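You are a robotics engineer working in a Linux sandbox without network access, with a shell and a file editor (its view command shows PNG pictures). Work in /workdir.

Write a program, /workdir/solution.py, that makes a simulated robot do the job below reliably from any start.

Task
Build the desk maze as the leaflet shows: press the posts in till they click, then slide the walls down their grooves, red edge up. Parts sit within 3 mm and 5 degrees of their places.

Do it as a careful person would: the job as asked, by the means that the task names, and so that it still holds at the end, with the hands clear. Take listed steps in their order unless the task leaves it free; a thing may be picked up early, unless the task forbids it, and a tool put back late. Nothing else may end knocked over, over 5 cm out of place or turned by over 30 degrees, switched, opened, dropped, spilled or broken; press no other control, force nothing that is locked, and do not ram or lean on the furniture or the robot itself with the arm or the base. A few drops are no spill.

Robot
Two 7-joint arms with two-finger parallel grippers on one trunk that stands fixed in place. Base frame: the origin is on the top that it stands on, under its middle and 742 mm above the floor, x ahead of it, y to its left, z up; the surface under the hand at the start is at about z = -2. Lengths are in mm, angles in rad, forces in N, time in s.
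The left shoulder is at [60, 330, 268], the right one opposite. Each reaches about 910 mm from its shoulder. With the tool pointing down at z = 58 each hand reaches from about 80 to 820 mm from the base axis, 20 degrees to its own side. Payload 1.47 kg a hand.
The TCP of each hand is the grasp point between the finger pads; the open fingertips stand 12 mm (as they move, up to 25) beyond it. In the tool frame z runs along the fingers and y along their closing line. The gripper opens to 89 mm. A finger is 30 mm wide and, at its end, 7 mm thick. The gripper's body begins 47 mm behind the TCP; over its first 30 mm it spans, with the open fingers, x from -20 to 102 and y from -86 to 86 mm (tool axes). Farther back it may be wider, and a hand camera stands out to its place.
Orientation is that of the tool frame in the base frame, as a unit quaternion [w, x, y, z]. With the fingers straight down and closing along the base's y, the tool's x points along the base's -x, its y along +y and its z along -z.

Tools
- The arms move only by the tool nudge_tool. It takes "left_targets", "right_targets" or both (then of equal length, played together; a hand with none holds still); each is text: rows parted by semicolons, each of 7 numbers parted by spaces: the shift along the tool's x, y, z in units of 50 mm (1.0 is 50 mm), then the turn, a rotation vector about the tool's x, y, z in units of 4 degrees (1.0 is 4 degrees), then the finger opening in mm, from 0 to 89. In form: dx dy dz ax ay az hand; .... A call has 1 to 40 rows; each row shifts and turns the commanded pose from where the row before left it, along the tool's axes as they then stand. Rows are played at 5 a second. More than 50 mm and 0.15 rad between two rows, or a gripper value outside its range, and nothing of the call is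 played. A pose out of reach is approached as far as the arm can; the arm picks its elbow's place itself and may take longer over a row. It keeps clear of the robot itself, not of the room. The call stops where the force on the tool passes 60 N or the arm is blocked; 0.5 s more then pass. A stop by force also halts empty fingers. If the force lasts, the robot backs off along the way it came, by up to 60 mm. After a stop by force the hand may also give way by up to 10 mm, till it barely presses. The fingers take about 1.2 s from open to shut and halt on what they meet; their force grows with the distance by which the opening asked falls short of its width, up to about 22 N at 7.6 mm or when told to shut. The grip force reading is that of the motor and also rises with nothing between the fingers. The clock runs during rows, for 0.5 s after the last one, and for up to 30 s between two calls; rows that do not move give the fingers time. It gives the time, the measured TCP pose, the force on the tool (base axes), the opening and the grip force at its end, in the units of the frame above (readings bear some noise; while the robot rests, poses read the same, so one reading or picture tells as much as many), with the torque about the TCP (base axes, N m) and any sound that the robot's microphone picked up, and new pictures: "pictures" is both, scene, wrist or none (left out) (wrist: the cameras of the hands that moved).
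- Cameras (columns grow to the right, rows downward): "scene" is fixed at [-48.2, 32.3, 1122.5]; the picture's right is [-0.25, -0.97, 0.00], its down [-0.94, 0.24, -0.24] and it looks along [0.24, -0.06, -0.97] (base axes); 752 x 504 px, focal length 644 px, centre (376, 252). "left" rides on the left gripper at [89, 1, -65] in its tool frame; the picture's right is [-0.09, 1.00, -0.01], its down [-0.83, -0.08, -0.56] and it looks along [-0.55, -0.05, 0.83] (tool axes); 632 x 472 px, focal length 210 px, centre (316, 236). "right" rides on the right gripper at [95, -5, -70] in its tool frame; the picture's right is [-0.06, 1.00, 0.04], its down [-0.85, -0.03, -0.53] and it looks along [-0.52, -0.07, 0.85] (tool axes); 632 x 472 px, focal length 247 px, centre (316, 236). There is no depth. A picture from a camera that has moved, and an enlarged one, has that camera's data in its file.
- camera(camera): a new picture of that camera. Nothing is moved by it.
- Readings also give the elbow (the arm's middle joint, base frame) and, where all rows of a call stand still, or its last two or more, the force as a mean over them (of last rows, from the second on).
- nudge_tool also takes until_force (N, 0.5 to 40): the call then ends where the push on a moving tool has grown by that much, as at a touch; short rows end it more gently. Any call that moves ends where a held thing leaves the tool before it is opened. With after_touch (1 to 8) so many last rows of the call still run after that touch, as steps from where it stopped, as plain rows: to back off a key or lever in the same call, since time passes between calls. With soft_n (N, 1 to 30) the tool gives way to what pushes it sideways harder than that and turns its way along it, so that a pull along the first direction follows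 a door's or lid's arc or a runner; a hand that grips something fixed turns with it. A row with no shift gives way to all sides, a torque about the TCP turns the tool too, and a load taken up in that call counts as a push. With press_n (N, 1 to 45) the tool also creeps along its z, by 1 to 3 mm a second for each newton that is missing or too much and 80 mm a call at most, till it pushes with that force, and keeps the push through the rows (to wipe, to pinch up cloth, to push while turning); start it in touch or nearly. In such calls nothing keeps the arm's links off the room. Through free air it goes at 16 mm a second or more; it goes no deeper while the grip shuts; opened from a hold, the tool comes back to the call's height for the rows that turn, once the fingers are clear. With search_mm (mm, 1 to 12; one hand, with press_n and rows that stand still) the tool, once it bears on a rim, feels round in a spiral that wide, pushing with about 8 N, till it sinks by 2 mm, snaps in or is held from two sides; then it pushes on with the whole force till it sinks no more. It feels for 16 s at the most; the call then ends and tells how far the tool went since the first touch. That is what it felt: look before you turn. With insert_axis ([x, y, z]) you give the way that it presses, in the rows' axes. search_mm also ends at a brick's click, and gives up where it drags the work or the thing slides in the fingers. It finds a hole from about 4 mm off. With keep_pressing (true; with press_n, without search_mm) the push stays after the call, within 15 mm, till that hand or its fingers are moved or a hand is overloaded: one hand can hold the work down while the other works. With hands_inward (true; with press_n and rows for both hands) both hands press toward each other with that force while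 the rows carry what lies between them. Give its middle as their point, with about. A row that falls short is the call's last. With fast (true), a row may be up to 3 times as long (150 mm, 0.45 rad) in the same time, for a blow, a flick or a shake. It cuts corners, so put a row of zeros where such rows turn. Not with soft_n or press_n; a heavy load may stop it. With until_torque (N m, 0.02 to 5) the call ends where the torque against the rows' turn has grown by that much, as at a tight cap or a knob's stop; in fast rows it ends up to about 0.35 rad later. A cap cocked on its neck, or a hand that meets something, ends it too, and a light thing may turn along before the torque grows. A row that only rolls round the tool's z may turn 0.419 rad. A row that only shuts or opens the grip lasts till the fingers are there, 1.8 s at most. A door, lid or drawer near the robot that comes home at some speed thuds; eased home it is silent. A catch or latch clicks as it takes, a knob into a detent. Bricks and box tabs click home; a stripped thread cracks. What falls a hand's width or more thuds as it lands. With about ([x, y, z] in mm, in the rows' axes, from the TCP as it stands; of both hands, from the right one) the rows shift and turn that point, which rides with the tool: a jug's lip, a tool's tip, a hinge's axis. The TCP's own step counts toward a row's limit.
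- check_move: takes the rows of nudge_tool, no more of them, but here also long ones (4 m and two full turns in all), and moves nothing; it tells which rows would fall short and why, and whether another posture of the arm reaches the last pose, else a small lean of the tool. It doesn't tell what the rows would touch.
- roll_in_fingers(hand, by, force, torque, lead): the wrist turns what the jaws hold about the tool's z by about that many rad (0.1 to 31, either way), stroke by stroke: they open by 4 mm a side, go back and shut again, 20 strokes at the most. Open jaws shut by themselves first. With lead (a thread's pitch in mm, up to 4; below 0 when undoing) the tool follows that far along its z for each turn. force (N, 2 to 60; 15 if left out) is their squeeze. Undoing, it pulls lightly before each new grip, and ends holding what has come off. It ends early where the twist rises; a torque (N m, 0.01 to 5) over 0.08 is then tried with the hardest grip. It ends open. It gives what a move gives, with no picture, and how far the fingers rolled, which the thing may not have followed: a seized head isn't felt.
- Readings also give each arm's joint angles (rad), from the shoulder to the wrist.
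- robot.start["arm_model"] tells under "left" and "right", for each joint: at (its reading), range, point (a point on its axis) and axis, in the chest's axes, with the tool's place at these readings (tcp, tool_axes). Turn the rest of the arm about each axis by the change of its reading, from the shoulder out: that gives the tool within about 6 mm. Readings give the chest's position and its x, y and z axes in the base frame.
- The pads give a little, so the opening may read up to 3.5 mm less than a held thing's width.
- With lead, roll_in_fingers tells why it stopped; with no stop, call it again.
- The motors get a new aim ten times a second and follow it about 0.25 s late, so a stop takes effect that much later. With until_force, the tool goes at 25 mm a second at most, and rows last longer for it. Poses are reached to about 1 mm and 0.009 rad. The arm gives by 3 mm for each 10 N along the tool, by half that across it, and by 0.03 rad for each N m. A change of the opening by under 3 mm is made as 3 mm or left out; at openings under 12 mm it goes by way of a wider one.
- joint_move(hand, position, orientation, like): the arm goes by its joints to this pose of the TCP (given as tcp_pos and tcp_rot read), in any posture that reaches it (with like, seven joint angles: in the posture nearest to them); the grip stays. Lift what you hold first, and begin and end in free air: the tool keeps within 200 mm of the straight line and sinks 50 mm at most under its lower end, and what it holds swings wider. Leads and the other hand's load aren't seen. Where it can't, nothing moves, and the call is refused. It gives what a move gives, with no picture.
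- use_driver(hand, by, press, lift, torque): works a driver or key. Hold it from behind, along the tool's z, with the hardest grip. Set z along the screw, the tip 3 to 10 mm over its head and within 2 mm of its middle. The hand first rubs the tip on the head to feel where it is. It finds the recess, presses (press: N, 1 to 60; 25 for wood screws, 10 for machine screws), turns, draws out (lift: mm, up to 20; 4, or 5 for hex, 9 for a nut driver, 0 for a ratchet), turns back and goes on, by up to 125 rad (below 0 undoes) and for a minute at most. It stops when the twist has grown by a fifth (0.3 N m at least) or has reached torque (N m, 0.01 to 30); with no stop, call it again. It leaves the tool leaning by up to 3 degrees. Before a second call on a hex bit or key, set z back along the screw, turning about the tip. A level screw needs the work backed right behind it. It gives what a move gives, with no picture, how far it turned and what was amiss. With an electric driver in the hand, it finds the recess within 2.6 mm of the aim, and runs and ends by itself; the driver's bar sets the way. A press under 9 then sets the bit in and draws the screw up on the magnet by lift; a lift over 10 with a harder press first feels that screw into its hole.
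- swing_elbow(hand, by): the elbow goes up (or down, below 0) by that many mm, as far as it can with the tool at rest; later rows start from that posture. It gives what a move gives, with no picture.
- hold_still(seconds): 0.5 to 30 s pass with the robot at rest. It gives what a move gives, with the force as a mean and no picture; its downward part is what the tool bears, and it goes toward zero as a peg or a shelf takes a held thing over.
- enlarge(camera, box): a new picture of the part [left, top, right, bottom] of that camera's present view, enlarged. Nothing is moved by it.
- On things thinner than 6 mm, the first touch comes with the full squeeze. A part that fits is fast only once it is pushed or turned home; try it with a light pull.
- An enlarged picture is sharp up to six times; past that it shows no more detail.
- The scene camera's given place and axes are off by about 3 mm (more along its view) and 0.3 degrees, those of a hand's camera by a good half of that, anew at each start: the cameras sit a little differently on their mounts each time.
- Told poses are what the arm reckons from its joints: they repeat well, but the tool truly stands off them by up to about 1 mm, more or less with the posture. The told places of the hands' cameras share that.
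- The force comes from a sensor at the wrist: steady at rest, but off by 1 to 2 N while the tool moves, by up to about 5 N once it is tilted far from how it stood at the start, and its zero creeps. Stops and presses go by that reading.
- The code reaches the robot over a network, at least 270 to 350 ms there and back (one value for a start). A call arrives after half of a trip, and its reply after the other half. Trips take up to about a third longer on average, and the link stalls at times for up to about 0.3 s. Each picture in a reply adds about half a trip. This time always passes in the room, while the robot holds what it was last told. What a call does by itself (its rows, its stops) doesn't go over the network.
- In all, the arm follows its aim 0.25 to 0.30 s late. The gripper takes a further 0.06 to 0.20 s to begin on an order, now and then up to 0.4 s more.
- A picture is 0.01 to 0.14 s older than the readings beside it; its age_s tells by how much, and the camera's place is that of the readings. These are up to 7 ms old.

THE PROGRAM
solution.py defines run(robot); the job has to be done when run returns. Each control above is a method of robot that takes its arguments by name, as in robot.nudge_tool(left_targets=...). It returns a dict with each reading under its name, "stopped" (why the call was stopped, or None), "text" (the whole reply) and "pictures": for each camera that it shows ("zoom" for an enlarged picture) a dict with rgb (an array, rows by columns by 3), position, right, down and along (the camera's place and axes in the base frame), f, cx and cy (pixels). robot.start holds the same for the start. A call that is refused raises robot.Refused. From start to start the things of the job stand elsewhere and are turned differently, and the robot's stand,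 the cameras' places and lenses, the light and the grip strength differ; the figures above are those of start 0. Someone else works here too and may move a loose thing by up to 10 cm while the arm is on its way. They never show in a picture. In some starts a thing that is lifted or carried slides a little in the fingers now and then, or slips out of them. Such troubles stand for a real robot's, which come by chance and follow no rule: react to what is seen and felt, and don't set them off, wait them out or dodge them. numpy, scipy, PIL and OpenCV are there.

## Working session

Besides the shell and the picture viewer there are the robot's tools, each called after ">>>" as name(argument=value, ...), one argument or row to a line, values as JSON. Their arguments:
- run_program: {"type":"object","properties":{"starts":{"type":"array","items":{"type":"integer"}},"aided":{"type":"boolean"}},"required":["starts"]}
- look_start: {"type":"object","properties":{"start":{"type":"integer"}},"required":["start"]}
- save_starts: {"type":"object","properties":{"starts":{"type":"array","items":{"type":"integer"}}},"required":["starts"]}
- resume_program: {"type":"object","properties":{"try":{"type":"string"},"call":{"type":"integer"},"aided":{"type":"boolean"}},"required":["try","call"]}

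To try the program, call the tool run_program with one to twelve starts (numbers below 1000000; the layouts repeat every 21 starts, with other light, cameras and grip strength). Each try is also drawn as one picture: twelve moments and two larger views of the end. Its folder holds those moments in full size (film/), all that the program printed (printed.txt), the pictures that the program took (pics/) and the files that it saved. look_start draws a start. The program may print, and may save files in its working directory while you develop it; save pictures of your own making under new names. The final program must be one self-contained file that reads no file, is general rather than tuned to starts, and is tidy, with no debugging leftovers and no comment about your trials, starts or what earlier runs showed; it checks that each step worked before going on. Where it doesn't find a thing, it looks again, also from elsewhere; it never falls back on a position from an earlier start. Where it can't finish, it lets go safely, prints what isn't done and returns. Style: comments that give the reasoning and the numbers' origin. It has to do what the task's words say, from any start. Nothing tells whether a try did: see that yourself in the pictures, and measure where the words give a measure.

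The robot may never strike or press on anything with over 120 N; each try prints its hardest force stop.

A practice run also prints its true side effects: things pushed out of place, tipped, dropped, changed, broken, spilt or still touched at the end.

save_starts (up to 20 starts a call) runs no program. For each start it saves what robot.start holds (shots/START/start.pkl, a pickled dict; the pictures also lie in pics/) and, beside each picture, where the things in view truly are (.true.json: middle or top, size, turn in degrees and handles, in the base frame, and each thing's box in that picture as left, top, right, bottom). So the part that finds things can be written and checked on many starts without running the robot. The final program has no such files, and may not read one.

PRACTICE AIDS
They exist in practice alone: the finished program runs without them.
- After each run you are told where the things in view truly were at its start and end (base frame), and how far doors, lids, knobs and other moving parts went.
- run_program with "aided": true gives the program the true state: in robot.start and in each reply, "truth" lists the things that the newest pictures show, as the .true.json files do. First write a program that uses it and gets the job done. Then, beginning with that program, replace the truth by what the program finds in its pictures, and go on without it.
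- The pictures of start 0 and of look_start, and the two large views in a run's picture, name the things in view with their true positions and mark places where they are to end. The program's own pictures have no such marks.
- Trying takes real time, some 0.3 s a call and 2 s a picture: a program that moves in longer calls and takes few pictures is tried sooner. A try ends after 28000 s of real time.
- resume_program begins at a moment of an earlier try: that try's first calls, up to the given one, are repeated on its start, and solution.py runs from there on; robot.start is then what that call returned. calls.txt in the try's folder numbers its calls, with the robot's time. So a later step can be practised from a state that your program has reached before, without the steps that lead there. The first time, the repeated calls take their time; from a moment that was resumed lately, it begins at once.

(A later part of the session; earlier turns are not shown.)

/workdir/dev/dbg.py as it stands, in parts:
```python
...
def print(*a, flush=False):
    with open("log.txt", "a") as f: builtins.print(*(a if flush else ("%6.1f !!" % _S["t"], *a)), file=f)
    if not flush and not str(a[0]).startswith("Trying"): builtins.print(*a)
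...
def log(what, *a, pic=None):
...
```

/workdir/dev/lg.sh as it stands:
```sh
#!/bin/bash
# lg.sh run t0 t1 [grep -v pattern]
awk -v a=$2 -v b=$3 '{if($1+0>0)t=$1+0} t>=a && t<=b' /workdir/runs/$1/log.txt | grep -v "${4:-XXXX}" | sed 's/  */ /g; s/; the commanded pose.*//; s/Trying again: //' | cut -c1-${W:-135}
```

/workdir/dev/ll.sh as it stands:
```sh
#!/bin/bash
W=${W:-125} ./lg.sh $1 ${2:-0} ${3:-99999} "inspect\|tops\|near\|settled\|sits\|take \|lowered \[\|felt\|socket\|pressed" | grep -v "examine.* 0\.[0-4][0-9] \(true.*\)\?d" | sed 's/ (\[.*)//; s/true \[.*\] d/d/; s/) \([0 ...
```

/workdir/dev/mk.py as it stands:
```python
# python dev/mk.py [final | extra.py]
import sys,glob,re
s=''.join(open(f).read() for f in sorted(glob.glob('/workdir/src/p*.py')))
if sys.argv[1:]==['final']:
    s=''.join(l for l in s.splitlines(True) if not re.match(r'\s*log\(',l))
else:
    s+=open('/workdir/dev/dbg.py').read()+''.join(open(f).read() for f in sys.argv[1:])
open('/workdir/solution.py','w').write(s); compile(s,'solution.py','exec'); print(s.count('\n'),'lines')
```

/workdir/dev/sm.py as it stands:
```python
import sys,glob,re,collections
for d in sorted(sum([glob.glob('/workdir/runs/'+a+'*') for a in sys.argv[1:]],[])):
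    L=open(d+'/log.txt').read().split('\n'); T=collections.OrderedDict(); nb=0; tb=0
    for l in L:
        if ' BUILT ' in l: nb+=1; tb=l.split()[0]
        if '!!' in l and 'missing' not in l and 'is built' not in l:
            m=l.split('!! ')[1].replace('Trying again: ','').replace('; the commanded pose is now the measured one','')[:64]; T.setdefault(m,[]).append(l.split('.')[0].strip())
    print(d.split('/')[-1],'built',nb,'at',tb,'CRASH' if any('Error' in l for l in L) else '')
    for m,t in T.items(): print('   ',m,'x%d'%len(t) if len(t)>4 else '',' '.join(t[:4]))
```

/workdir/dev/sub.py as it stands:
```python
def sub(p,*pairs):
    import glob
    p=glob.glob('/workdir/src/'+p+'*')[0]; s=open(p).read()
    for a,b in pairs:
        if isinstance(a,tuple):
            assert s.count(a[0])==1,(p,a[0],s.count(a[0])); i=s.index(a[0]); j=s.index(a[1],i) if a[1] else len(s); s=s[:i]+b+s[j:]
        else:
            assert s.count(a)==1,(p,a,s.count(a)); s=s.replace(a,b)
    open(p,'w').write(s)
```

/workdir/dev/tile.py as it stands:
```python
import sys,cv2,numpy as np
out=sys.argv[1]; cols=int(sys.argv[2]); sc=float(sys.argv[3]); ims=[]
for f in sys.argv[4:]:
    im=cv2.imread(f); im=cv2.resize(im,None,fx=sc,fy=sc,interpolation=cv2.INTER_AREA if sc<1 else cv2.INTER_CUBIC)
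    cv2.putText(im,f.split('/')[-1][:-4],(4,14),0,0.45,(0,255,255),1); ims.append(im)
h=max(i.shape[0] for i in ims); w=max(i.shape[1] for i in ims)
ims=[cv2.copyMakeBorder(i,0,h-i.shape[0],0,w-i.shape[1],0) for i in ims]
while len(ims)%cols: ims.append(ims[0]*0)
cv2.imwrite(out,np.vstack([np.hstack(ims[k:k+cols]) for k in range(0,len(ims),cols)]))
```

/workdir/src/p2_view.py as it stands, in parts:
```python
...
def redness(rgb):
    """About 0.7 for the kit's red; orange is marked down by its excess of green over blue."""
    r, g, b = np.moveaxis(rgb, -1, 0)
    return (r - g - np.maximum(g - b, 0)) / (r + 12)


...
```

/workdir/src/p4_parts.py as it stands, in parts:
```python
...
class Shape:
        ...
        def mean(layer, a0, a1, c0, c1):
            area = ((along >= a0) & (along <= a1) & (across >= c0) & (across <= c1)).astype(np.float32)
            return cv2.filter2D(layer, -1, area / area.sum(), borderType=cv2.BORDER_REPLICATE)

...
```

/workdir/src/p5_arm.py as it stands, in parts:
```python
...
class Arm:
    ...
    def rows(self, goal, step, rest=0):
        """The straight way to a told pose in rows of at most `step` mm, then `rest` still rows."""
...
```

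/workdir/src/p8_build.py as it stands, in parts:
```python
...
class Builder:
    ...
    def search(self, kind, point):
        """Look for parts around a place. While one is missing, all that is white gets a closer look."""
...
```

>>> run_program(
  starts=[144,145,132,133,134,135,137,138,140,142],
)

```text
start 144: the program ran to its end; ended at 1570 s after 787 calls; force stops 0; side effects: none; picture: runs/037_start144/film.png
truly, at the start (base frame, mm): short wall middle [133.0, 176.0, 12.0], turned 91.0 degrees; short wall middle [471.0, 517.0, 12.0], turned 82.0 degrees; short wall middle [576.0, -258.0, 12.0], turned 65.0 degrees; short wall middle [236.0, 329.0, 12.0], turned 131.0 degrees; short wall middle [93.0, -169.0, 12.0], turned -105.0 degrees; short wall middle [355.0, 310.0, 12.0], turned -106.0 degrees; short wall middle [177.0, -398.0, 12.0], turned 8.0 degrees; short wall middle [422.0, 308.0, 12.0], turned -108.0 degrees; short wall middle [271.0, -240.0, 12.0], turned 23.0 degrees; short wall middle [587.0, 382.0, 12.0], turned -68.0 degrees; short wall middle [586.0, -356.0, 12.0], turned -111.0 degrees; grooved post middle [587.0, 261.0, 1.0], turned 81.0 degrees; grooved post middle [522.0, 109.0, -1.0], turned -42.0 degrees; grooved post middle [222.0, 230.0, -1.0], turned 44.0 degrees; grooved post middle [503.0, 420.0, -1.0], turned -73.0 degrees; grooved post middle [153.0, -23.0, -1.0], turned 117.0 degrees
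truly, at the end (base frame, mm): short wall middle [412.0, -114.0, 28.0], turned 179.0 degrees; short wall middle [414.0, -15.0, 28.0], turned -2.0 degrees; short wall middle [462.0, -66.0, 28.0], turned 88.0 degrees; short wall middle [321.0, 184.0, 28.0], turned 179.0 degrees; short wall middle [270.0, 136.0, 28.0], turned 89.0 degrees; short wall middle [420.0, 181.0, 28.0], turned -1.0 degrees; short wall middle [319.0, 85.0, 28.0], turned 179.0 degrees; short wall middle [265.0, -61.0, 28.0], turned 88.0 degrees; short wall middle [468.0, 131.0, 28.0], turned -91.0 degrees; short wall middle [465.0, 32.0, 28.0], turned 89.0 degrees; short wall middle [314.0, -112.0, 28.0], turned 179.0 degrees; short wall middle [268.0, 38.0, 28.0], turned -91.0 degrees; grooved post middle [464.0, -17.0, 24.0], turned 178.0 degrees; grooved post middle [362.0, -113.0, 24.0], turned 179.0 degrees; grooved post middle [365.0, -14.0, 24.0], turned 178.0 degrees; grooved post middle [370.0, 182.0, 24.0], turned 179.0 degrees
The maze is built.

start 145: the program ran to its end; ended at 1864 s after 929 calls; force stops 0; side effects: none; picture: runs/037_start145/film.png
truly, at the start (base frame, mm): short wall middle [227.0, 292.0, 12.0], turned -162.0 degrees; short wall middle [463.0, -182.0, 12.0], turned 123.0 degrees; short wall middle [102.0, 150.0, 12.0], turned -23.0 degrees; short wall middle [333.0, -178.0, 12.0], turned 137.0 degrees; short wall middle [446.0, 296.0, 12.0], turned -79.0 degrees; short wall middle [117.0, -55.0, 12.0], turned 112.0 degrees; short wall middle [113.0, 462.0, 12.0], turned -180.0 degrees; short wall middle [379.0, -441.0, 12.0], turned 34.0 degrees; short wall middle [308.0, 313.0, 12.0], turned -113.0 degrees; short wall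 middle [227.0, -250.0, 12.0], turned 77.0 degrees; short wall middle [479.0, 393.0, 12.0], turned 84.0 degrees; short wall middle [515.0, -397.0, 12.0], turned -29.0 degrees; grooved post middle [214.0, 361.0, -1.0], turned -178.0 degrees; grooved post middle [373.0, 468.0, 2.0], turned 89.0 degrees; grooved post middle [387.0, 375.0, -1.0], turned 4.0 degrees; grooved post middle [401.0, 276.0, -1.0], turned 21.0 degrees
truly, at the end (base frame, mm): short wall middle [283.0, -102.0, 30.0], turned -174.0 degrees; short wall middle [250.0, 208.0, 30.0], turned -174.0 degrees; short wall middle [205.0, 151.0, 30.0], turned -84.0 degrees; short wall middle [376.0, 13.0, 30.0], turned -174.0 degrees; short wall middle [423.0, 70.0, 30.0], turned -84.0 degrees; short wall middle [386.0, -91.0, 30.0], turned -174.0 degrees; short wall middle [215.0, 47.0, 30.0], turned 96.0 degrees; short wall middle [411.0, 173.0, 30.0], turned 96.0 degrees; short wall middle [262.0, 105.0, 30.0], turned -174.0 degrees; short wall middle [354.0, 219.0, 30.0], turned -174.0 degrees; short wall middle [433.0, -33.0, 30.0], turned 96.0 degrees; short wall middle [226.0, -55.0, 30.0], turned -84.0 degrees; grooved post middle [335.0, -96.0, 25.0], turned -174.0 degrees; grooved post middle [428.0, 18.0, 25.0], turned -174.0 degrees; grooved post middle [221.0, -4.0, 25.0], turned -174.0 degrees; grooved post middle [324.0, 7.0, 25.0], turned -174.0 degrees
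A wall has slipped out of the right hand.
The maze is built.

start 132: the program ran to its end; ended at 1294 s after 684 calls; force stops 0; side effects: none; picture: runs/037_start132/film.png
truly, at the start (base frame, mm): short wall middle [357.0, 285.0, 16.0], turned 124.0 degrees; short wall middle [458.0, -342.0, 16.0], turned 67.0 degrees; short wall middle [258.0, 441.0, 16.0], turned 91.0 degrees; short wall middle [133.0, -175.0, 16.0], turned 136.0 degrees; short wall middle [84.0, 120.0, 16.0], turned -89.0 degrees; short wall middle [154.0, -237.0, 16.0], turned -13.0 degrees; short wall middle [405.0, 499.0, 16.0], turned 106.0 degrees; short wall middle [264.0, -428.0, 16.0], turned -127.0 degrees; short wall middle [468.0, 289.0, 16.0], turned 82.0 degrees; short wall middle [453.0, -193.0, 16.0], turned -74.0 degrees; short wall middle [574.0, 351.0, 16.0], turned 179.0 degrees; short wall middle [532.0, -220.0, 16.0], turned 26.0 degrees; grooved post middle [136.0, 255.0, 4.0], turned -109.0 degrees; grooved post middle [329.0, 483.0, 4.0], turned -39.0 degrees; grooved post middle [239.0, 303.0, 4.0], turned 44.0 degrees; grooved post middle [608.0, 423.0, 4.0], turned 152.0 degrees
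truly, at the end (base frame, mm): short wall middle [309.0, 90.0, 32.0], turned 174.0 degrees; short wall middle [447.0, 28.0, 32.0], turned 84.0 degrees; short wall middle [457.0, 123.0, 32.0], turned 84.0 degrees; short wall middle [257.0, 47.0, 32.0], turned 84.0 degrees; short wall middle [267.0, 142.0, 32.0], turned -96.0 degrees; short wall middle [248.0, -47.0, 32.0], turned 84.0 degrees; short wall middle [395.0, -14.0, 32.0], turned -6.0 degrees; short wall middle [414.0, 175.0, 32.0], turned -6.0 degrees; short wall middle [438.0, -66.0, 32.0], turned 84.0 degrees; short wall middle [319.0, 185.0, 32.0], turned -6.0 degrees; short wall middle [290.0, -99.0, 32.0], turned 174.0 degrees; short wall middle [385.0, -109.0, 32.0], turned 174.0 degrees; grooved post middle [338.0, -104.0, 28.0], turned 174.0 degrees; grooved post middle [262.0, 95.0, 28.0], turned 174.0 degrees; grooved post middle [347.0, -10.0, 28.0], turned 174.0 degrees; grooved post middle [366.0, 180.0, 28.0], turned 174.0 degrees
The maze is built.

start 133: the program ran to its end; ended at 1354 s after 734 calls; force stops 0; side effects: none; picture: runs/037_start133/film.png
truly, at the start (base frame, mm): short wall middle [214.0, 360.0, 14.0], turned -174.0 degrees; short wall middle [189.0, -221.0, 14.0], turned 169.0 degrees; short wall middle [128.0, 200.0, 14.0], turned 151.0 degrees; short wall middle [599.0, -257.0, 14.0], turned -175.0 degrees; short wall middle [185.0, -30.0, 14.0], turned 97.0 degrees; short wall middle [314.0, -128.0, 14.0], turned -58.0 degrees; short wall middle [556.0, -124.0, 14.0], turned -23.0 degrees; short wall middle [137.0, -118.0, 14.0], turned -153.0 degrees; short wall middle [437.0, 415.0, 14.0], turned -64.0 degrees; short wall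 middle [319.0, -344.0, 14.0], turned 148.0 degrees; grooved post middle [168.0, 292.0, 2.0], turned 138.0 degrees; grooved post middle [429.0, 558.0, 2.0], turned -87.0 degrees; grooved post middle [473.0, 454.0, 2.0], turned 177.0 degrees; grooved post middle [203.0, 405.0, 2.0], turned -9.0 degrees; grooved post middle [363.0, -99.0, 2.0], turned 112.0 degrees; grooved post middle [459.0, -205.0, 4.0], turned 134.0 degrees
truly, at the end (base frame, mm): short wall middle [425.0, -12.0, 31.0], turned -170.0 degrees; short wall middle [240.0, 208.0, 31.0], turned 100.0 degrees; short wall middle [255.0, 110.0, 31.0], turned 99.0 degrees; short wall middle [328.0, -27.0, 31.0], turned -171.0 degrees; short wall middle [450.0, 143.0, 31.0], turned 99.0 degrees; short wall middle [434.0, 240.0, 31.0], turned -81.0 degrees; short wall middle [409.0, 85.0, 31.0], turned 10.0 degrees; short wall middle [377.0, 280.0, 31.0], turned 10.0 degrees; short wall middle [272.0, 14.0, 31.0], turned 100.0 degrees; short wall middle [279.0, 264.0, 31.0], turned 9.0 degrees; short wall middle [466.0, 45.0, 31.0], turned -81.0 degrees; short wall middle [296.0, 167.0, 31.0], turned -171.0 degrees; grooved post middle [361.0, 78.0, 27.0], turned -171.0 degrees; grooved post middle [329.0, 272.0, 27.0], turned 99.0 degrees; grooved post middle [345.0, 175.0, 27.0], turned -171.0 degrees; grooved post middle [377.0, -19.0, 27.0], turned -171.0 degrees
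The maze is built.

start 134: the program ran to its end; ended at 1494 s after 759 calls; force stops 0; side effects: none; picture: runs/037_start134/film.png
truly, at the start (base frame, mm): short wall middle [205.0, 463.0, 10.0], turned 115.0 degrees; short wall middle [87.0, -209.0, 10.0], turned -158.0 degrees; short wall middle [488.0, 510.0, 10.0], turned -115.0 degrees; short wall middle [570.0, -203.0, 10.0], turned 41.0 degrees; short wall middle [192.0, 123.0, 10.0], turned -95.0 degrees; short wall middle [113.0, -89.0, 10.0], turned -5.0 degrees; short wall middle [386.0, 389.0, 10.0], turned -6.0 degrees; short wall middle [190.0, -296.0, 10.0], turned 127.0 degrees; short wall middle [321.0, 597.0, 10.0], turned 11.0 degrees; short wall middle [304.0, -123.0, 10.0], turned 83.0 degrees; short wall middle [550.0, 425.0, 10.0], turned -177.0 degrees; short wall middle [139.0, 100.0, 10.0], turned 92.0 degrees; grooved post middle [251.0, 296.0, -2.0], turned 127.0 degrees; grooved post middle [212.0, 369.0, -2.0], turned -121.0 degrees; grooved post middle [117.0, 185.0, -2.0], turned -128.0 degrees; grooved post middle [459.0, 303.0, -2.0], turned 150.0 degrees
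truly, at the end (base frame, mm): short wall middle [404.0, -38.0, 25.0], turned 2.0 degrees; short wall middle [258.0, 96.0, 25.0], turned 92.0 degrees; short wall middle [300.0, 238.0, 25.0], turned -178.0 degrees; short wall middle [393.0, 242.0, 25.0], turned -178.0 degrees; short wall middle [303.0, 145.0, 25.0], turned 2.0 degrees; short wall middle [449.0, 10.0, 25.0], turned -88.0 degrees; short wall middle [442.0, 197.0, 25.0], turned -88.0 degrees; short wall middle [255.0, 189.0, 25.0], turned -88.0 degrees; short wall middle [446.0, 103.0, 25.0], turned -88.0 degrees; short wall middle [400.0, 55.0, 25.0], turned -178.0 degrees; short wall middle [311.0, -42.0, 25.0], turned -178.0 degrees; short wall middle [262.0, 3.0, 25.0], turned 92.0 degrees; grooved post middle [357.0, -40.0, 22.0], turned -178.0 degrees; grooved post middle [444.0, 150.0, 22.0], turned 92.0 degrees; grooved post middle [447.0, 57.0, 22.0], turned -178.0 degrees; grooved post middle [354.0, 53.0, 22.0], turned -178.0 degrees
A wall has slipped out of the left hand.
The maze is built.

start 135: the program ran to its end; ended at 1695 s after 798 calls; force stops 0; side effects: none; picture: runs/037_start135/film.png
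truly, at the start (base frame, mm): short wall middle [264.0, 288.0, 13.0], turned -64.0 degrees; short wall middle [448.0, -185.0, 13.0], turned -11.0 degrees; short wall middle [168.0, 298.0, 13.0], turned -9.0 degrees; short wall middle [421.0, -295.0, 13.0], turned 3.0 degrees; short wall middle [529.0, 329.0, 13.0], turned -72.0 degrees; short wall middle [152.0, -272.0, 13.0], turned 97.0 degrees; short wall middle [350.0, 492.0, 13.0], turned -153.0 degrees; short wall middle [124.0, -51.0, 13.0], turned 97.0 degrees; short wall middle [402.0, 273.0, 13.0], turned 101.0 degrees; short wall middle [421.0, -250.0, 13.0], turned 6.0 degrees; short wall middle [466.0, 347.0, 13.0], turned -82.0 degrees; short wall middle [534.0, -129.0, 13.0], turned -84.0 degrees; grooved post middle [458.0, 250.0, 0.0], turned 149.0 degrees; grooved post middle [200.0, 451.0, 0.0], turned 131.0 degrees; grooved post middle [157.0, 390.0, 0.0], turned 178.0 degrees; grooved post middle [146.0, 194.0, 0.0], turned 15.0 degrees
truly, at the end (base frame, mm): short wall middle [291.0, 159.0, 30.0], turned 6.0 degrees; short wall middle [393.0, 171.0, 30.0], turned 6.0 degrees; short wall middle [246.0, 103.0, 30.0], turned -84.0 degrees; short wall middle [450.0, 126.0, 30.0], turned 96.0 degrees; short wall middle [326.0, -146.0, 30.0], turned -173.0 degrees; short wall middle [258.0, 1.0, 30.0], turned 96.0 degrees; short wall middle [303.0, 58.0, 30.0], turned -174.0 degrees; short wall middle [427.0, -134.0, 30.0], turned -173.0 degrees; short wall middle [416.0, -33.0, 30.0], turned 7.0 degrees; short wall middle [461.0, 24.0, 30.0], turned 96.0 degrees; short wall middle [473.0, -77.0, 30.0], turned -84.0 degrees; short wall middle [269.0, -100.0, 30.0], turned -84.0 degrees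; grooved post middle [376.0, -140.0, 26.0], turned -173.0 degrees; grooved post middle [365.0, -38.0, 26.0], turned -174.0 degrees; grooved post middle [467.0, -27.0, 26.0], turned -174.0 degrees; grooved post middle [455.0, 75.0, 26.0], turned -174.0 degrees
The maze is built.

start 137: the program ran to its end; ended at 1399 s after 757 calls; force stops 0; side effects: none; picture: runs/037_start137/film.png
truly, at the start (base frame, mm): short wall middle [125.0, 141.0, 9.0], turned 74.0 degrees; short wall middle [498.0, -239.0, 9.0], turned -168.0 degrees; short wall middle [324.0, 319.0, 9.0], turned 30.0 degrees; short wall middle [301.0, -221.0, 9.0], turned -98.0 degrees; short wall middle [146.0, 23.0, 9.0], turned 151.0 degrees; short wall middle [479.0, 532.0, 9.0], turned 151.0 degrees; short wall middle [492.0, -293.0, 9.0], turned 7.0 degrees; short wall middle [260.0, 488.0, 9.0], turned 8.0 degrees; short wall middle [456.0, -411.0, 9.0], turned 72.0 degrees; short wall middle [555.0, 329.0, 9.0], turned 115.0 degrees; short wall middle [353.0, -455.0, 9.0], turned 177.0 degrees; grooved post middle [475.0, 296.0, -3.0], turned 152.0 degrees; grooved post middle [480.0, 227.0, -3.0], turned 93.0 degrees; grooved post middle [553.0, 403.0, -3.0], turned -28.0 degrees; grooved post middle [554.0, 243.0, -3.0], turned 43.0 degrees; grooved post middle [95.0, -191.0, -3.0], turned -158.0 degrees
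truly, at the end (base frame, mm): short wall middle [257.0, 136.0, 24.0], turned 83.0 degrees; short wall middle [245.0, 46.0, 24.0], turned -97.0 degrees; short wall middle [439.0, 113.0, 24.0], turned 83.0 degrees; short wall middle [375.0, -19.0, 24.0], turned -8.0 degrees; short wall middle [232.0, -46.0, 24.0], turned 82.0 degrees; short wall middle [415.0, -71.0, 24.0], turned -98.0 degrees; short wall middle [399.0, 164.0, 24.0], turned 172.0 degrees; short wall middle [272.0, -97.0, 24.0], turned -8.0 degrees; short wall middle [296.0, 84.0, 24.0], turned 172.0 degrees; short wall middle [308.0, 177.0, 24.0], turned 172.0 degrees; short wall middle [363.0, -110.0, 24.0], turned -8.0 degrees; short wall middle [427.0, 20.0, 24.0], turned -98.0 degrees; grooved post middle [342.0, 79.0, 20.0], turned 172.0 degrees; grooved post middle [354.0, 170.0, 20.0], turned 172.0 degrees; grooved post middle [330.0, -13.0, 20.0], turned 172.0 degrees; grooved post middle [433.0, 66.0, 20.0], turned 172.0 degrees
A post has slipped out of the right hand.
The maze is built.

start 138: the program ran to its end; ended at 1439 s after 751 calls; force stops 0; side effects: none; picture: runs/037_start138/film.png
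truly, at the start (base frame, mm): short wall middle [486.0, 339.0, 12.0], turned 51.0 degrees; short wall middle [244.0, -267.0, 12.0], turned -77.0 degrees; short wall middle [211.0, 437.0, 12.0], turned 112.0 degrees; short wall middle [132.0, 13.0, 12.0], turned 162.0 degrees; short wall middle [104.0, 181.0, 12.0], turned 72.0 degrees; short wall middle [538.0, -273.0, 12.0], turned -124.0 degrees; short wall middle [371.0, 456.0, 12.0], turned 44.0 degrees; short wall middle [322.0, -224.0, 12.0], turned 4.0 degrees; short wall middle [367.0, 296.0, 12.0], turned 19.0 degrees; short wall middle [46.0, -230.0, 12.0], turned 39.0 degrees; short wall middle [488.0, 243.0, 12.0], turned -158.0 degrees; short wall middle [359.0, -295.0, 12.0], turned -123.0 degrees; grooved post middle [218.0, 288.0, -1.0], turned -139.0 degrees; grooved post middle [285.0, 265.0, -1.0], turned -170.0 degrees; grooved post middle [356.0, 248.0, -1.0], turned 166.0 degrees; grooved post middle [183.0, 223.0, -1.0], turned 173.0 degrees
truly, at the end (base frame, mm): short wall middle [433.0, -71.0, 29.0], turned 95.0 degrees; short wall middle [387.0, -125.0, 29.0], turned 5.0 degrees; short wall middle [217.0, 113.0, 29.0], turned 94.0 degrees; short wall middle [287.0, -133.0, 29.0], turned -175.0 degrees; short wall middle [363.0, 176.0, 29.0], turned 4.0 degrees; short wall middle [263.0, 168.0, 29.0], turned 4.0 degrees; short wall middle [425.0, 29.0, 29.0], turned -86.0 degrees; short wall middle [271.0, 67.0, 29.0], turned 4.0 degrees; short wall middle [418.0, 129.0, 29.0], turned 94.0 degrees; short wall middle [233.0, -88.0, 29.0], turned -86.0 degrees; short wall middle [225.0, 13.0, 29.0], turned -86.0 degrees; short wall middle [379.0, -25.0, 29.0], turned 5.0 degrees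; grooved post middle [337.0, -129.0, 25.0], turned 94.0 degrees; grooved post middle [229.0, -37.0, 25.0], turned -175.0 degrees; grooved post middle [313.0, 171.0, 25.0], turned -175.0 degrees; grooved post middle [329.0, -29.0, 25.0], turned -175.0 degrees
The maze is built.

start 140: the program ran to its end; ended at 1552 s after 789 calls; force stops 0; side effects: none; picture: runs/037_start140/film.png
truly, at the start (base frame, mm): short wall middle [197.0, 320.0, 10.0], turned 49.0 degrees; short wall middle [448.0, -200.0, 10.0], turned 29.0 degrees; short wall middle [19.0, 186.0, 10.0], turned -40.0 degrees; short wall middle [266.0, -197.0, 10.0], turned 173.0 degrees; short wall middle [318.0, 566.0, 10.0], turned -94.0 degrees; short wall middle [364.0, -162.0, 10.0], turned -94.0 degrees; short wall middle [294.0, 311.0, 10.0], turned 151.0 degrees; short wall middle [309.0, -434.0, 10.0], turned -6.0 degrees; short wall middle [198.0, -324.0, 10.0], turned -102.0 degrees; short wall middle [399.0, 366.0, 10.0], turned 114.0 degrees; short wall middle [476.0, -39.0, 10.0], turned -82.0 degrees; grooved post middle [485.0, 380.0, -2.0], turned 40.0 degrees; grooved post middle [127.0, 150.0, -2.0], turned -49.0 degrees; grooved post middle [442.0, 168.0, -2.0], turned 91.0 degrees; grooved post middle [440.0, 442.0, -2.0], turned -36.0 degrees; grooved post middle [430.0, -384.0, -2.0], turned -51.0 degrees
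truly, at the end (base frame, mm): short wall middle [199.0, 151.0, 27.0], turned -80.0 degrees; short wall middle [239.0, 209.0, 27.0], turned 10.0 degrees; short wall middle [217.0, 52.0, 27.0], turned -80.0 degrees; short wall middle [374.0, 29.0, 27.0], turned 10.0 degrees; short wall middle [433.0, -11.0, 27.0], turned -80.0 degrees; short wall middle [415.0, 88.0, 27.0], turned -80.0 degrees; short wall middle [257.0, 111.0, 27.0], turned -170.0 degrees; short wall middle [398.0, 187.0, 27.0], turned 100.0 degrees; short wall middle [293.0, -88.0, 27.0], turned 10.0 degrees; short wall middle [234.0, -47.0, 27.0], turned -80.0 degrees; short wall middle [392.0, -70.0, 27.0], turned -170.0 degrees; short wall middle [339.0, 228.0, 27.0], turned 10.0 degrees; grooved post middle [343.0, -78.0, 23.0], turned -170.0 degrees; grooved post middle [325.0, 21.0, 23.0], turned -170.0 degrees; grooved post middle [424.0, 38.0, 23.0], turned -170.0 degrees; grooved post middle [226.0, 3.0, 23.0], turned -170.0 degrees
A wall has slipped out of the right hand.
A wall has slipped out of the left hand.
solution.py:1997: RuntimeWarning: Mean of empty slice.
  log("sits", len(rows), (redness(view.rgb[rows, columns]) > 0.35).mean())
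  ret = ret.dtype.type(ret / rcount)
The maze is built.

start 142: the program ran to its end; ended at 1270 s after 717 calls; force stops 0; side effects: none; picture: runs/037_start142/film.png
truly, at the start (base frame, mm): short wall middle [198.0, 411.0, 14.0], turned -28.0 degrees; short wall middle [169.0, 85.0, 14.0], turned 90.0 degrees; short wall middle [345.0, 397.0, 14.0], turned 18.0 degrees; short wall middle [304.0, -200.0, 14.0], turned -93.0 degrees; short wall middle [378.0, -123.0, 14.0], turned -130.0 degrees; short wall middle [405.0, 326.0, 14.0], turned 146.0 degrees; short wall middle [456.0, -109.0, 14.0], turned 136.0 degrees; short wall middle [248.0, 527.0, 14.0], turned -173.0 degrees; short wall middle [82.0, -107.0, 14.0], turned 147.0 degrees; short wall middle [467.0, 326.0, 14.0], turned -100.0 degrees; short wall middle [546.0, -342.0, 14.0], turned -175.0 degrees; grooved post middle [264.0, 358.0, 2.0], turned -76.0 degrees; grooved post middle [561.0, 506.0, 2.0], turned 79.0 degrees; grooved post middle [469.0, 540.0, 2.0], turned -76.0 degrees; grooved post middle [532.0, 368.0, 2.0], turned -15.0 degrees; grooved post middle [539.0, -190.0, 2.0], turned 16.0 degrees
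truly, at the end (base frame, mm): short wall middle [269.0, -2.0, 29.0], turned -87.0 degrees; short wall middle [308.0, 139.0, 29.0], turned -177.0 degrees; short wall middle [450.0, 100.0, 29.0], turned -87.0 degrees; short wall middle [445.0, 192.0, 29.0], turned -87.0 degrees; short wall middle [264.0, 90.0, 29.0], turned -87.0 degrees; short wall middle [303.0, 232.0, 29.0], turned -177.0 degrees; short wall middle [454.0, 7.0, 29.0], turned 93.0 degrees; short wall middle [396.0, 236.0, 29.0], turned -177.0 degrees; short wall middle [405.0, 51.0, 29.0], turned 3.0 degrees; short wall middle [260.0, 183.0, 29.0], turned -87.0 degrees; short wall middle [317.0, -47.0, 29.0], turned -177.0 degrees; short wall middle [410.0, -41.0, 29.0], turned -177.0 degrees; grooved post middle [359.0, 49.0, 25.0], turned -177.0 degrees; grooved post middle [452.0, 53.0, 25.0], turned -177.0 degrees; grooved post middle [355.0, 141.0, 25.0], turned -177.0 degrees; grooved post middle [447.0, 146.0, 25.0], turned -177.0 degrees
The maze is built.
```

```bash
cd /workdir/dev; python sm.py 037; W=140 ./ll.sh 037_start145 0 3000 400 | grep -n "!!\|drag\|set down" | head -40
```

```text
037_start132 built 20 at 1281.7 
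037_start133 built 20 at 1341.6 
    the fingers came down on something  390
    the post has turned in the fingers  741
037_start134 built 20 at 1479.1 
    stopped (left hand): the held thing left the tool  789
    A wall has slipped out of the left hand.  790
    the wall does not go down  1314
    the right arm finds no way  1408
037_start135 built 20 at 1678.1 
    there is no post where one was seen  781
    the wall has turned in the fingers  1526
037_start137 built 20 at 1380.6 
    stopped in row 4 (right hand): the held thing left the tool  687
    A post has slipped out of the right hand.  688
    the wall has turned in the fingers  1337
037_start138 built 20 at 1425.5 
    the post has turned in the fingers  711 718
    the wall has turned in the fingers  1201
037_start140 built 20 at 1532.0 
    there is no post where one was seen  298 614
    the fingers have missed the post  464
    stopped (right hand): the held thing left the tool  802
    A wall has slipped out of the right hand.  804
    stopped in row 5 (left hand): the held thing left the tool  956
    stopped in row 1 (left hand): the held thing left the tool  957
    A wall has slipped out of the left hand.  959
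037_start142 built 20 at 1251.6 
    there is no post where one was seen  502
037_start144 built 20 at 1556.6 
037_start145 built 20 at 1854.7 
    the fingers came down on something  865 896
    stopped (right hand): the held thing left the tool  1313
    A wall has slipped out of the right hand.  1315
    the wall does not go down x5 1595 1620 1644 1668
31: 484.4 set down [379.4 -160.7 22.8] 
54: 865.9 !! the fingers came down on something
57: 896.4 !! the fingers came down on something
61: 932.7 set down [380.7 294.2 18.6] 
96:1313.6 !! stopped (right hand): the held thing left the tool
97:1315.3 !! A wall has slipped out of the right hand.
125:1595.7 !! the wall does not go down
129:1620.2 !! the wall does not go down
133:1644.2 !! the wall does not go down
137:1668.6 !! the wall does not go down
138:1671.8 set down [354.6 -192.4 34.7] 
147:1733.7 !! the wall does not go down
153:1782.7 set down [405.7 -194.0 18.5] 
160:1861.1 !! The maze is built.
```

```bash
cd /workdir/dev; W=130 ./lg.sh 037_start145 1550 1625;  echo ...; W=130 ./lg.sh 037_start145 1668 1860 | grep -v "lowered again"
```

```text
1564.4 gripped -0.12 12.90 12.99 [0.42 -0.06 -0.20] 
1577.3 inspect wall [0.50 0.27 -0.76] [-0.00 -0.32 0.11] 0.68 d106
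1577.3 SLID wall [1.80 0.02 -2.52] [-0.01 2.11 0.13] 0.85 d107
1577.3 tops ((1,0),(2,0)) left [-0.24 -0.01 0.00] [-0.42 0.00 0.00] 
1582.8 inspect wall [-0.04 -0.29 -0.20] [-0.01 -0.19 0.15] 0.70 d108
1582.8 near False [-0.24 -0.01 0.00] 
1585.3 settled [0.61 0.21 41.0] [0.00 -0.11 -0.18] 
1586.8 lowered [-0.34 -0.19 39.8] [-0.30 0.30 0.70] 
1589.7 lowered again 0 [0.62 1.31 39.6] [-0.30 0.20 0.20] 
1592.8 lowered again 0.80 [0.54 -1.39 39.4] [-0.30 0.00 0.50] 
1595.7 lowered again -0.80 [-0.80 0.52 39.2] [-0.10 -1.00 0.40] 
1595.7 !! the wall does not go down
1601.6 inspect wall [0.31 0.53 -0.27] [0.00 0.15 0.05] 0.82 d109
1601.6 tops ((1,0),(2,0)) left [-0.07 -0.13 0.00] [-0.19 -0.17 0.00] 
1607.0 inspect wall [-0.07 -0.52 -0.07] [-0.01 -0.12 0.10] 0.69 d110
1607.0 near False [-0.07 -0.13 0.00] 
1609.5 settled [0.32 0.70 41.5] [-0.03 -0.08 -0.29] 
1611.1 lowered [-0.77 -0.19 39.4] [-0.30 -0.20 0.60] 
1614.2 lowered again 0 [0.49 0.38 39.5] [0.10 -0.20 0.70] 
1617.2 lowered again 0.80 [0.04 -0.07 39.5] [0.00 0.00 1.00] 
1620.2 lowered again -0.80 [0.19 0.41 39.4] [0.00 0.00 1.10] 
1620.2 !! the wall does not go down
...
1668.6 !! the wall does not go down
1671.8 set down [354.6 -192.4 34.7] 
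1682.4 fetch wall [327.0 -192.5 12.2] right 0.60 (False,0,0.00,0.00,0,6.00) 0 [0.48 -0.45 0.00 2.76 -0.00 0.83 -2.67] 
1695.1 examine wall [329.1 -192.8 12.2] [0.43 0.29 0.02] [-0.00 -0.00 1.00] 0.90 d115
1695.1 take right 0.60 (False,0,0.00,0.00,0,6.00) 0 
1708.0 gripped -0.61 12.90 12.99 [-0.08 0.54 -0.80] 
1715.2 inspect wall [0.62 -0.80 0.17] [-0.01 -0.04 -0.09] 0.47 d116
1715.2 SLID wall [1.75 -0.73 0.29] [-0.00 -1.21 -0.17] 0.74 d117
1715.2 tops ((1,0),(2,0)) right [-0.20 0.20 0.00] [-0.18 0.01 0.00] 
1720.8 inspect wall [-0.32 0.85 0.17] [0.01 0.47 0.01] 0.63 d118
1720.8 SLID wall [-0.74 0.77 2.82] [-0.00 2.00 0.11] 0.73 d119
1720.8 near True [-0.01 0.03 0.00] 
1723.0 settled [0.44 0.26 41.1] [-0.03 0.22 0.27] 
1724.5 lowered [0.38 0.67 40.1] [-0.60 0.00 0.80] 
1733.7 !! the wall does not go down
1739.8 inspect wall [-0.58 -0.72 -1.26] [0.01 -0.46 0.00] 0.65 d120
1739.8 tops ((1,0),(2,0)) right [-0.19 0.12 0.00] [-0.19 0.00 0.00] 
1745.4 inspect wall [0.26 0.63 -0.28] [-0.00 -0.03 0.00] 0.69 d121
1745.4 SLID wall [0.12 0.62 1.43] [0.01 -2.91 0.02] 0.84 d122
1745.4 near True [0.03 0.26 0.00] 
1747.7 settled [-0.01 0.25 40.7] [0.11 -0.08 -0.07] 
1752.4 lowered [-0.93 -0.06 0.87] [-0.20 -0.20 1.50] 
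1755.8 sits 60 1.00 
1755.8 BUILT wall ((1,0),(2,0)) 
1755.8 fetch wall [490.3 -134.1 -0.73] right 5.20 (False,0,0.00,0.00,15,6.00) 0 [0.45 0.10 0.00 2.22 -0.00 0.83 -2.38] 
1764.7 examine wall [490.1 -133.5 -0.57] [-0.15 0.65 0.15] [-0.01 1.00 -0.00] 0.73 d123
1764.7 take right 5.20 (False,0,0.00,0.00,15,6.00) 0 
1779.2 gripped -0.67 38.90 38.96 [-0.41 0.30 0.54] 
1782.7 set down [405.7 -194.0 18.5] 
1797.6 fetch wall [416.5 -183.2 -0.79] right 2.98 (False,0,0.00,0.00,38,6.00) 0 [0.35 -0.26 0.00 2.61 -0.00 0.79 2.71] 
1800.1 examine wall [416.3 -182.9 -0.60] [-0.22 0.30 0.20] [-0.01 1.00 0.00] 0.91 d124
1800.1 take right 2.98 (False,0,0.00,0.00,38,6.00) 0 
1812.8 gripped 0.18 38.90 38.96 [0.40 0.25 -0.20] 
1818.1 inspect wall [-0.47 0.22 0.46] [-0.01 0.11 -0.17] 0.52 d125
1828.1 taken 13.10 [0.16 -0.08 -0.19] [-0.07 -0.25 -0.11] 
1838.8 inspect wall [1.01 -0.48 -0.49] [0.00 -0.12 -0.06] 0.72 d126
1838.8 tops ((2,0),(3,0)) left [0.42 -0.13 0.00] [0.29 -0.24 0.00] 
1844.4 inspect wall [0.55 0.29 -0.50] [0.02 0.11 -0.08] 0.77 d127
1844.4 near True [0.30 -0.26 0.00] 
1846.6 settled [-0.38 0.09 41.0] [0.21 -0.01 0.06] 
1851.3 lowered [-0.12 0.03 0.28] [-0.20 -0.20 0.90] 
1854.7 sits 60 1.00 
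1854.7 BUILT wall ((2,0),(3,0)) 
```

```bash
cd /workdir/dev; R=../runs/037_start145; python tile.py ../view/a.png 2 1.0 $R/d109.jpg $R/d110.jpg $R/d119.jpg $R/d122.jpg; for r in ../runs/03[1237]_start*; do grep -h "lowered\|settled" $r/log.txt; done | python3 -c "
import sys,re,collections
seqs=[];
for l in sys.stdin:
    z=float(re.search(r'\[(\S+) (\S+) (\S+)\]',l).group(3))
    if 'settled' in l: seqs.append(['wall' if z>25 else 'post'])
    elif 'harder' not in l: seqs[-1].append(z>(30 if seqs[-1][0]=='wall' else 5))
print(sorted(collections.Counter((s[0],len(s)-1,s[-1]) for s in seqs).items(),key=str))"
```

```text
[(('post', 1, False), 259), (('post', 1, True), 1), (('post', 2, False), 10), (('post', 3, False), 3), (('post', 4, False), 1), (('wall', 1, False), 355), (('wall', 2, False), 26), (('wall', 3, False), 1), (('wall', 4, False), 8), (('wall', 4, True), 7)]
```

View /workdir/view/a.png

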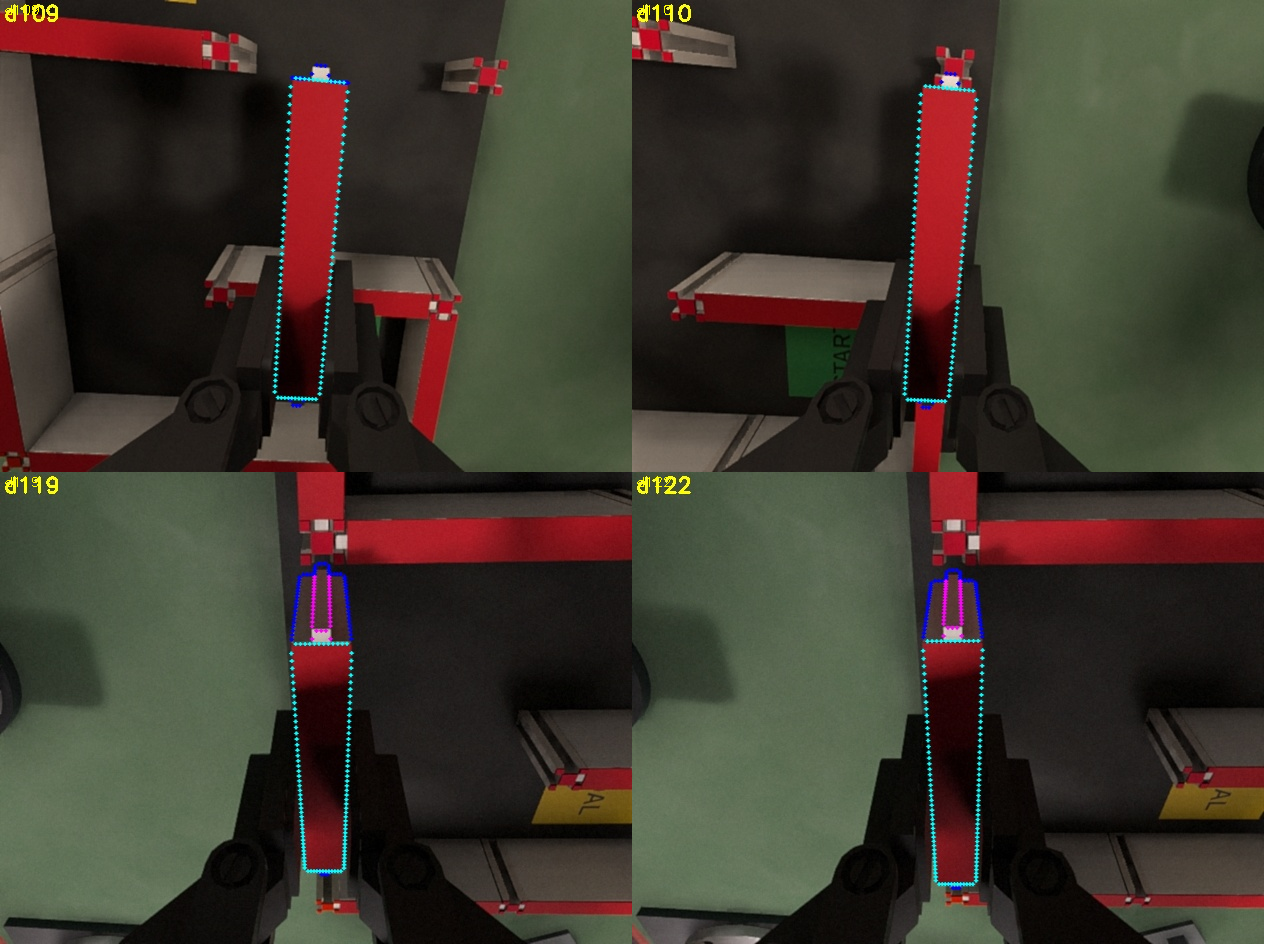

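```bash
cd /workdir/dev; cat > t34.py <<'E'
import glob,re,collections,numpy as np
C=collections.Counter(); rows=[]
for f in sorted(glob.glob('/workdir/runs/0[23][12378]_start1*/log.txt')):
    sl=[];cur=None;sc=0
    for l in open(f):
        w=l.split()
        if len(w)<2: continue
        if w[1]=='board': sc=l.split(']')[0].split()[-1]
        if w[1] in('gripped','taken'): sl=[]
        if w[1]=='inspect': sh=float(w[-2])
        if w[1]=='SLID' and w[2]=='wall':
            a,b=[np.array(x.split(),float) for x in re.findall(r'\[(.*?)\]',l)]; sl.append((a[0],a[2],b[1],sh,float(w[-2])))
        if w[1]=='settled' and float(re.search(r'\[(\S+) (\S+) (\S+)\]',l).group(3))>25: cur=[f[14:26],sc,list(sl),0]; rows.append(cur)
        elif w[1]=='settled': cur=None
        if w[1]=='lowered' and cur and w[2]!='harder' and float(re.search(r'\[(\S+) (\S+) (\S+)\]',l).group(3))>30: cur[3]+=1
for r in rows: C[bool(r[2]),r[3]]+=1
print(sorted(C.items()))
S=collections.defaultdict(list)
for r in rows: S[r[1]].append((bool(r[2]),r[3]>0))
print({k:(len(v),*np.mean(v,0).round(2).tolist()) for k,v in sorted(S.items())})
for r in rows:
    if r[2] and r[3]>1: print(r[0],r[1],r[3],np.sum(r[2],0)[:3].round(1),[x[3:] for x in r[2]])
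E
python t34.py
```

```text
[((False, 0), 407), ((False, 1), 26), ((False, 2), 1), ((False, 3), 7), ((True, 0), 39), ((True, 1), 3), ((True, 2), 1), ((True, 3), 1), ((True, 4), 7)]
{'0.93': (24, 0.17, 0.12), '0.94': (24, 0.08, 0.0), '0.95': (24, 0.04, 0.17), '0.96': (36, 0.14, 0.28), '0.97': (49, 0.14, 0.12), '0.98': (36, 0.11, 0.06), '0.99': (24, 0.0, 0.04), '1.01': (48, 0.08, 0.06), '1.02': (36, 0.08, 0.11), '1.03': (12, 0.17, 0.0), '1.04': (18, 0.17, 0.0), '1.05': (48, 0.08, 0.06), '1.06': (59, 0.0, 0.03), '1.07': (25, 0.16, 0.04), '1.08': (29, 0.28, 0.24)}
033_start139 1.07 4 [ 2.5 -1.8  0.3] [(0.64, 0.84), (0.57, 0.72)]
037_start134 0.97 4 [ 1.6 -1.6  0.3] [(0.57, 0.73)]
037_start137 0.96 3 [0.5 2.6 0.3] [(0.62, 0.83)]
037_start137 0.96 2 [ 0.8  0.6 -1.7] [(0.7, 0.83)]
037_start145 1.08 4 [ 1.8 -2.5  2.1] [(0.68, 0.85)]
037_start145 1.08 4 [ 1.8 -2.5  2.1] [(0.68, 0.85)]
037_start145 1.08 4 [ 1.8 -2.5  2.1] [(0.68, 0.85)]
037_start145 1.08 4 [ 1.8 -2.5  2.1] [(0.68, 0.85)]
037_start145 1.08 4 [1.  3.1 0.8] [(0.47, 0.74), (0.63, 0.73)]
```

```bash
cd /workdir/dev; cat > ed.py <<'E'
from sub import sub
sub('p8',('''        The joints' friction and the camera each leave it off by up to 1 mm, which is all
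        the play that there is. Where it lands on the rim, the first of these errors is
        read off and mended, and the second is tried out.
''','''        There is under 1 mm of play. The joints' friction leaves the part off by as much,
        and the camera, along its line of sight, by up to 3 mm. Where the part lands on the
        rim, the first of these errors is read off and mended, and the second is tried out.
'''),('''        for trial in (0, 0.8, -0.8):
''','''        for trial in (0, 0.8, -0.8, 1.7, -1.7, 2.6, -2.6):
'''),('''        log("sits", len(rows), (redness(view.rgb[rows, columns]) > 0.35).mean())
''','''        log("sits", len(rows), (redness(view.rgb[rows, columns]) > 0.35).sum())
'''),('''    except Trouble as trouble:
        built = builder.desk.built''','''    except Exception as trouble:  # whatever it is, the hands still have to let go safely
        log("CRASH", __import__("traceback").format_exc()[-900:])
        built = builder.desk.built'''))
E
python ed.py; python mk.py
```

```text
2207 lines
```

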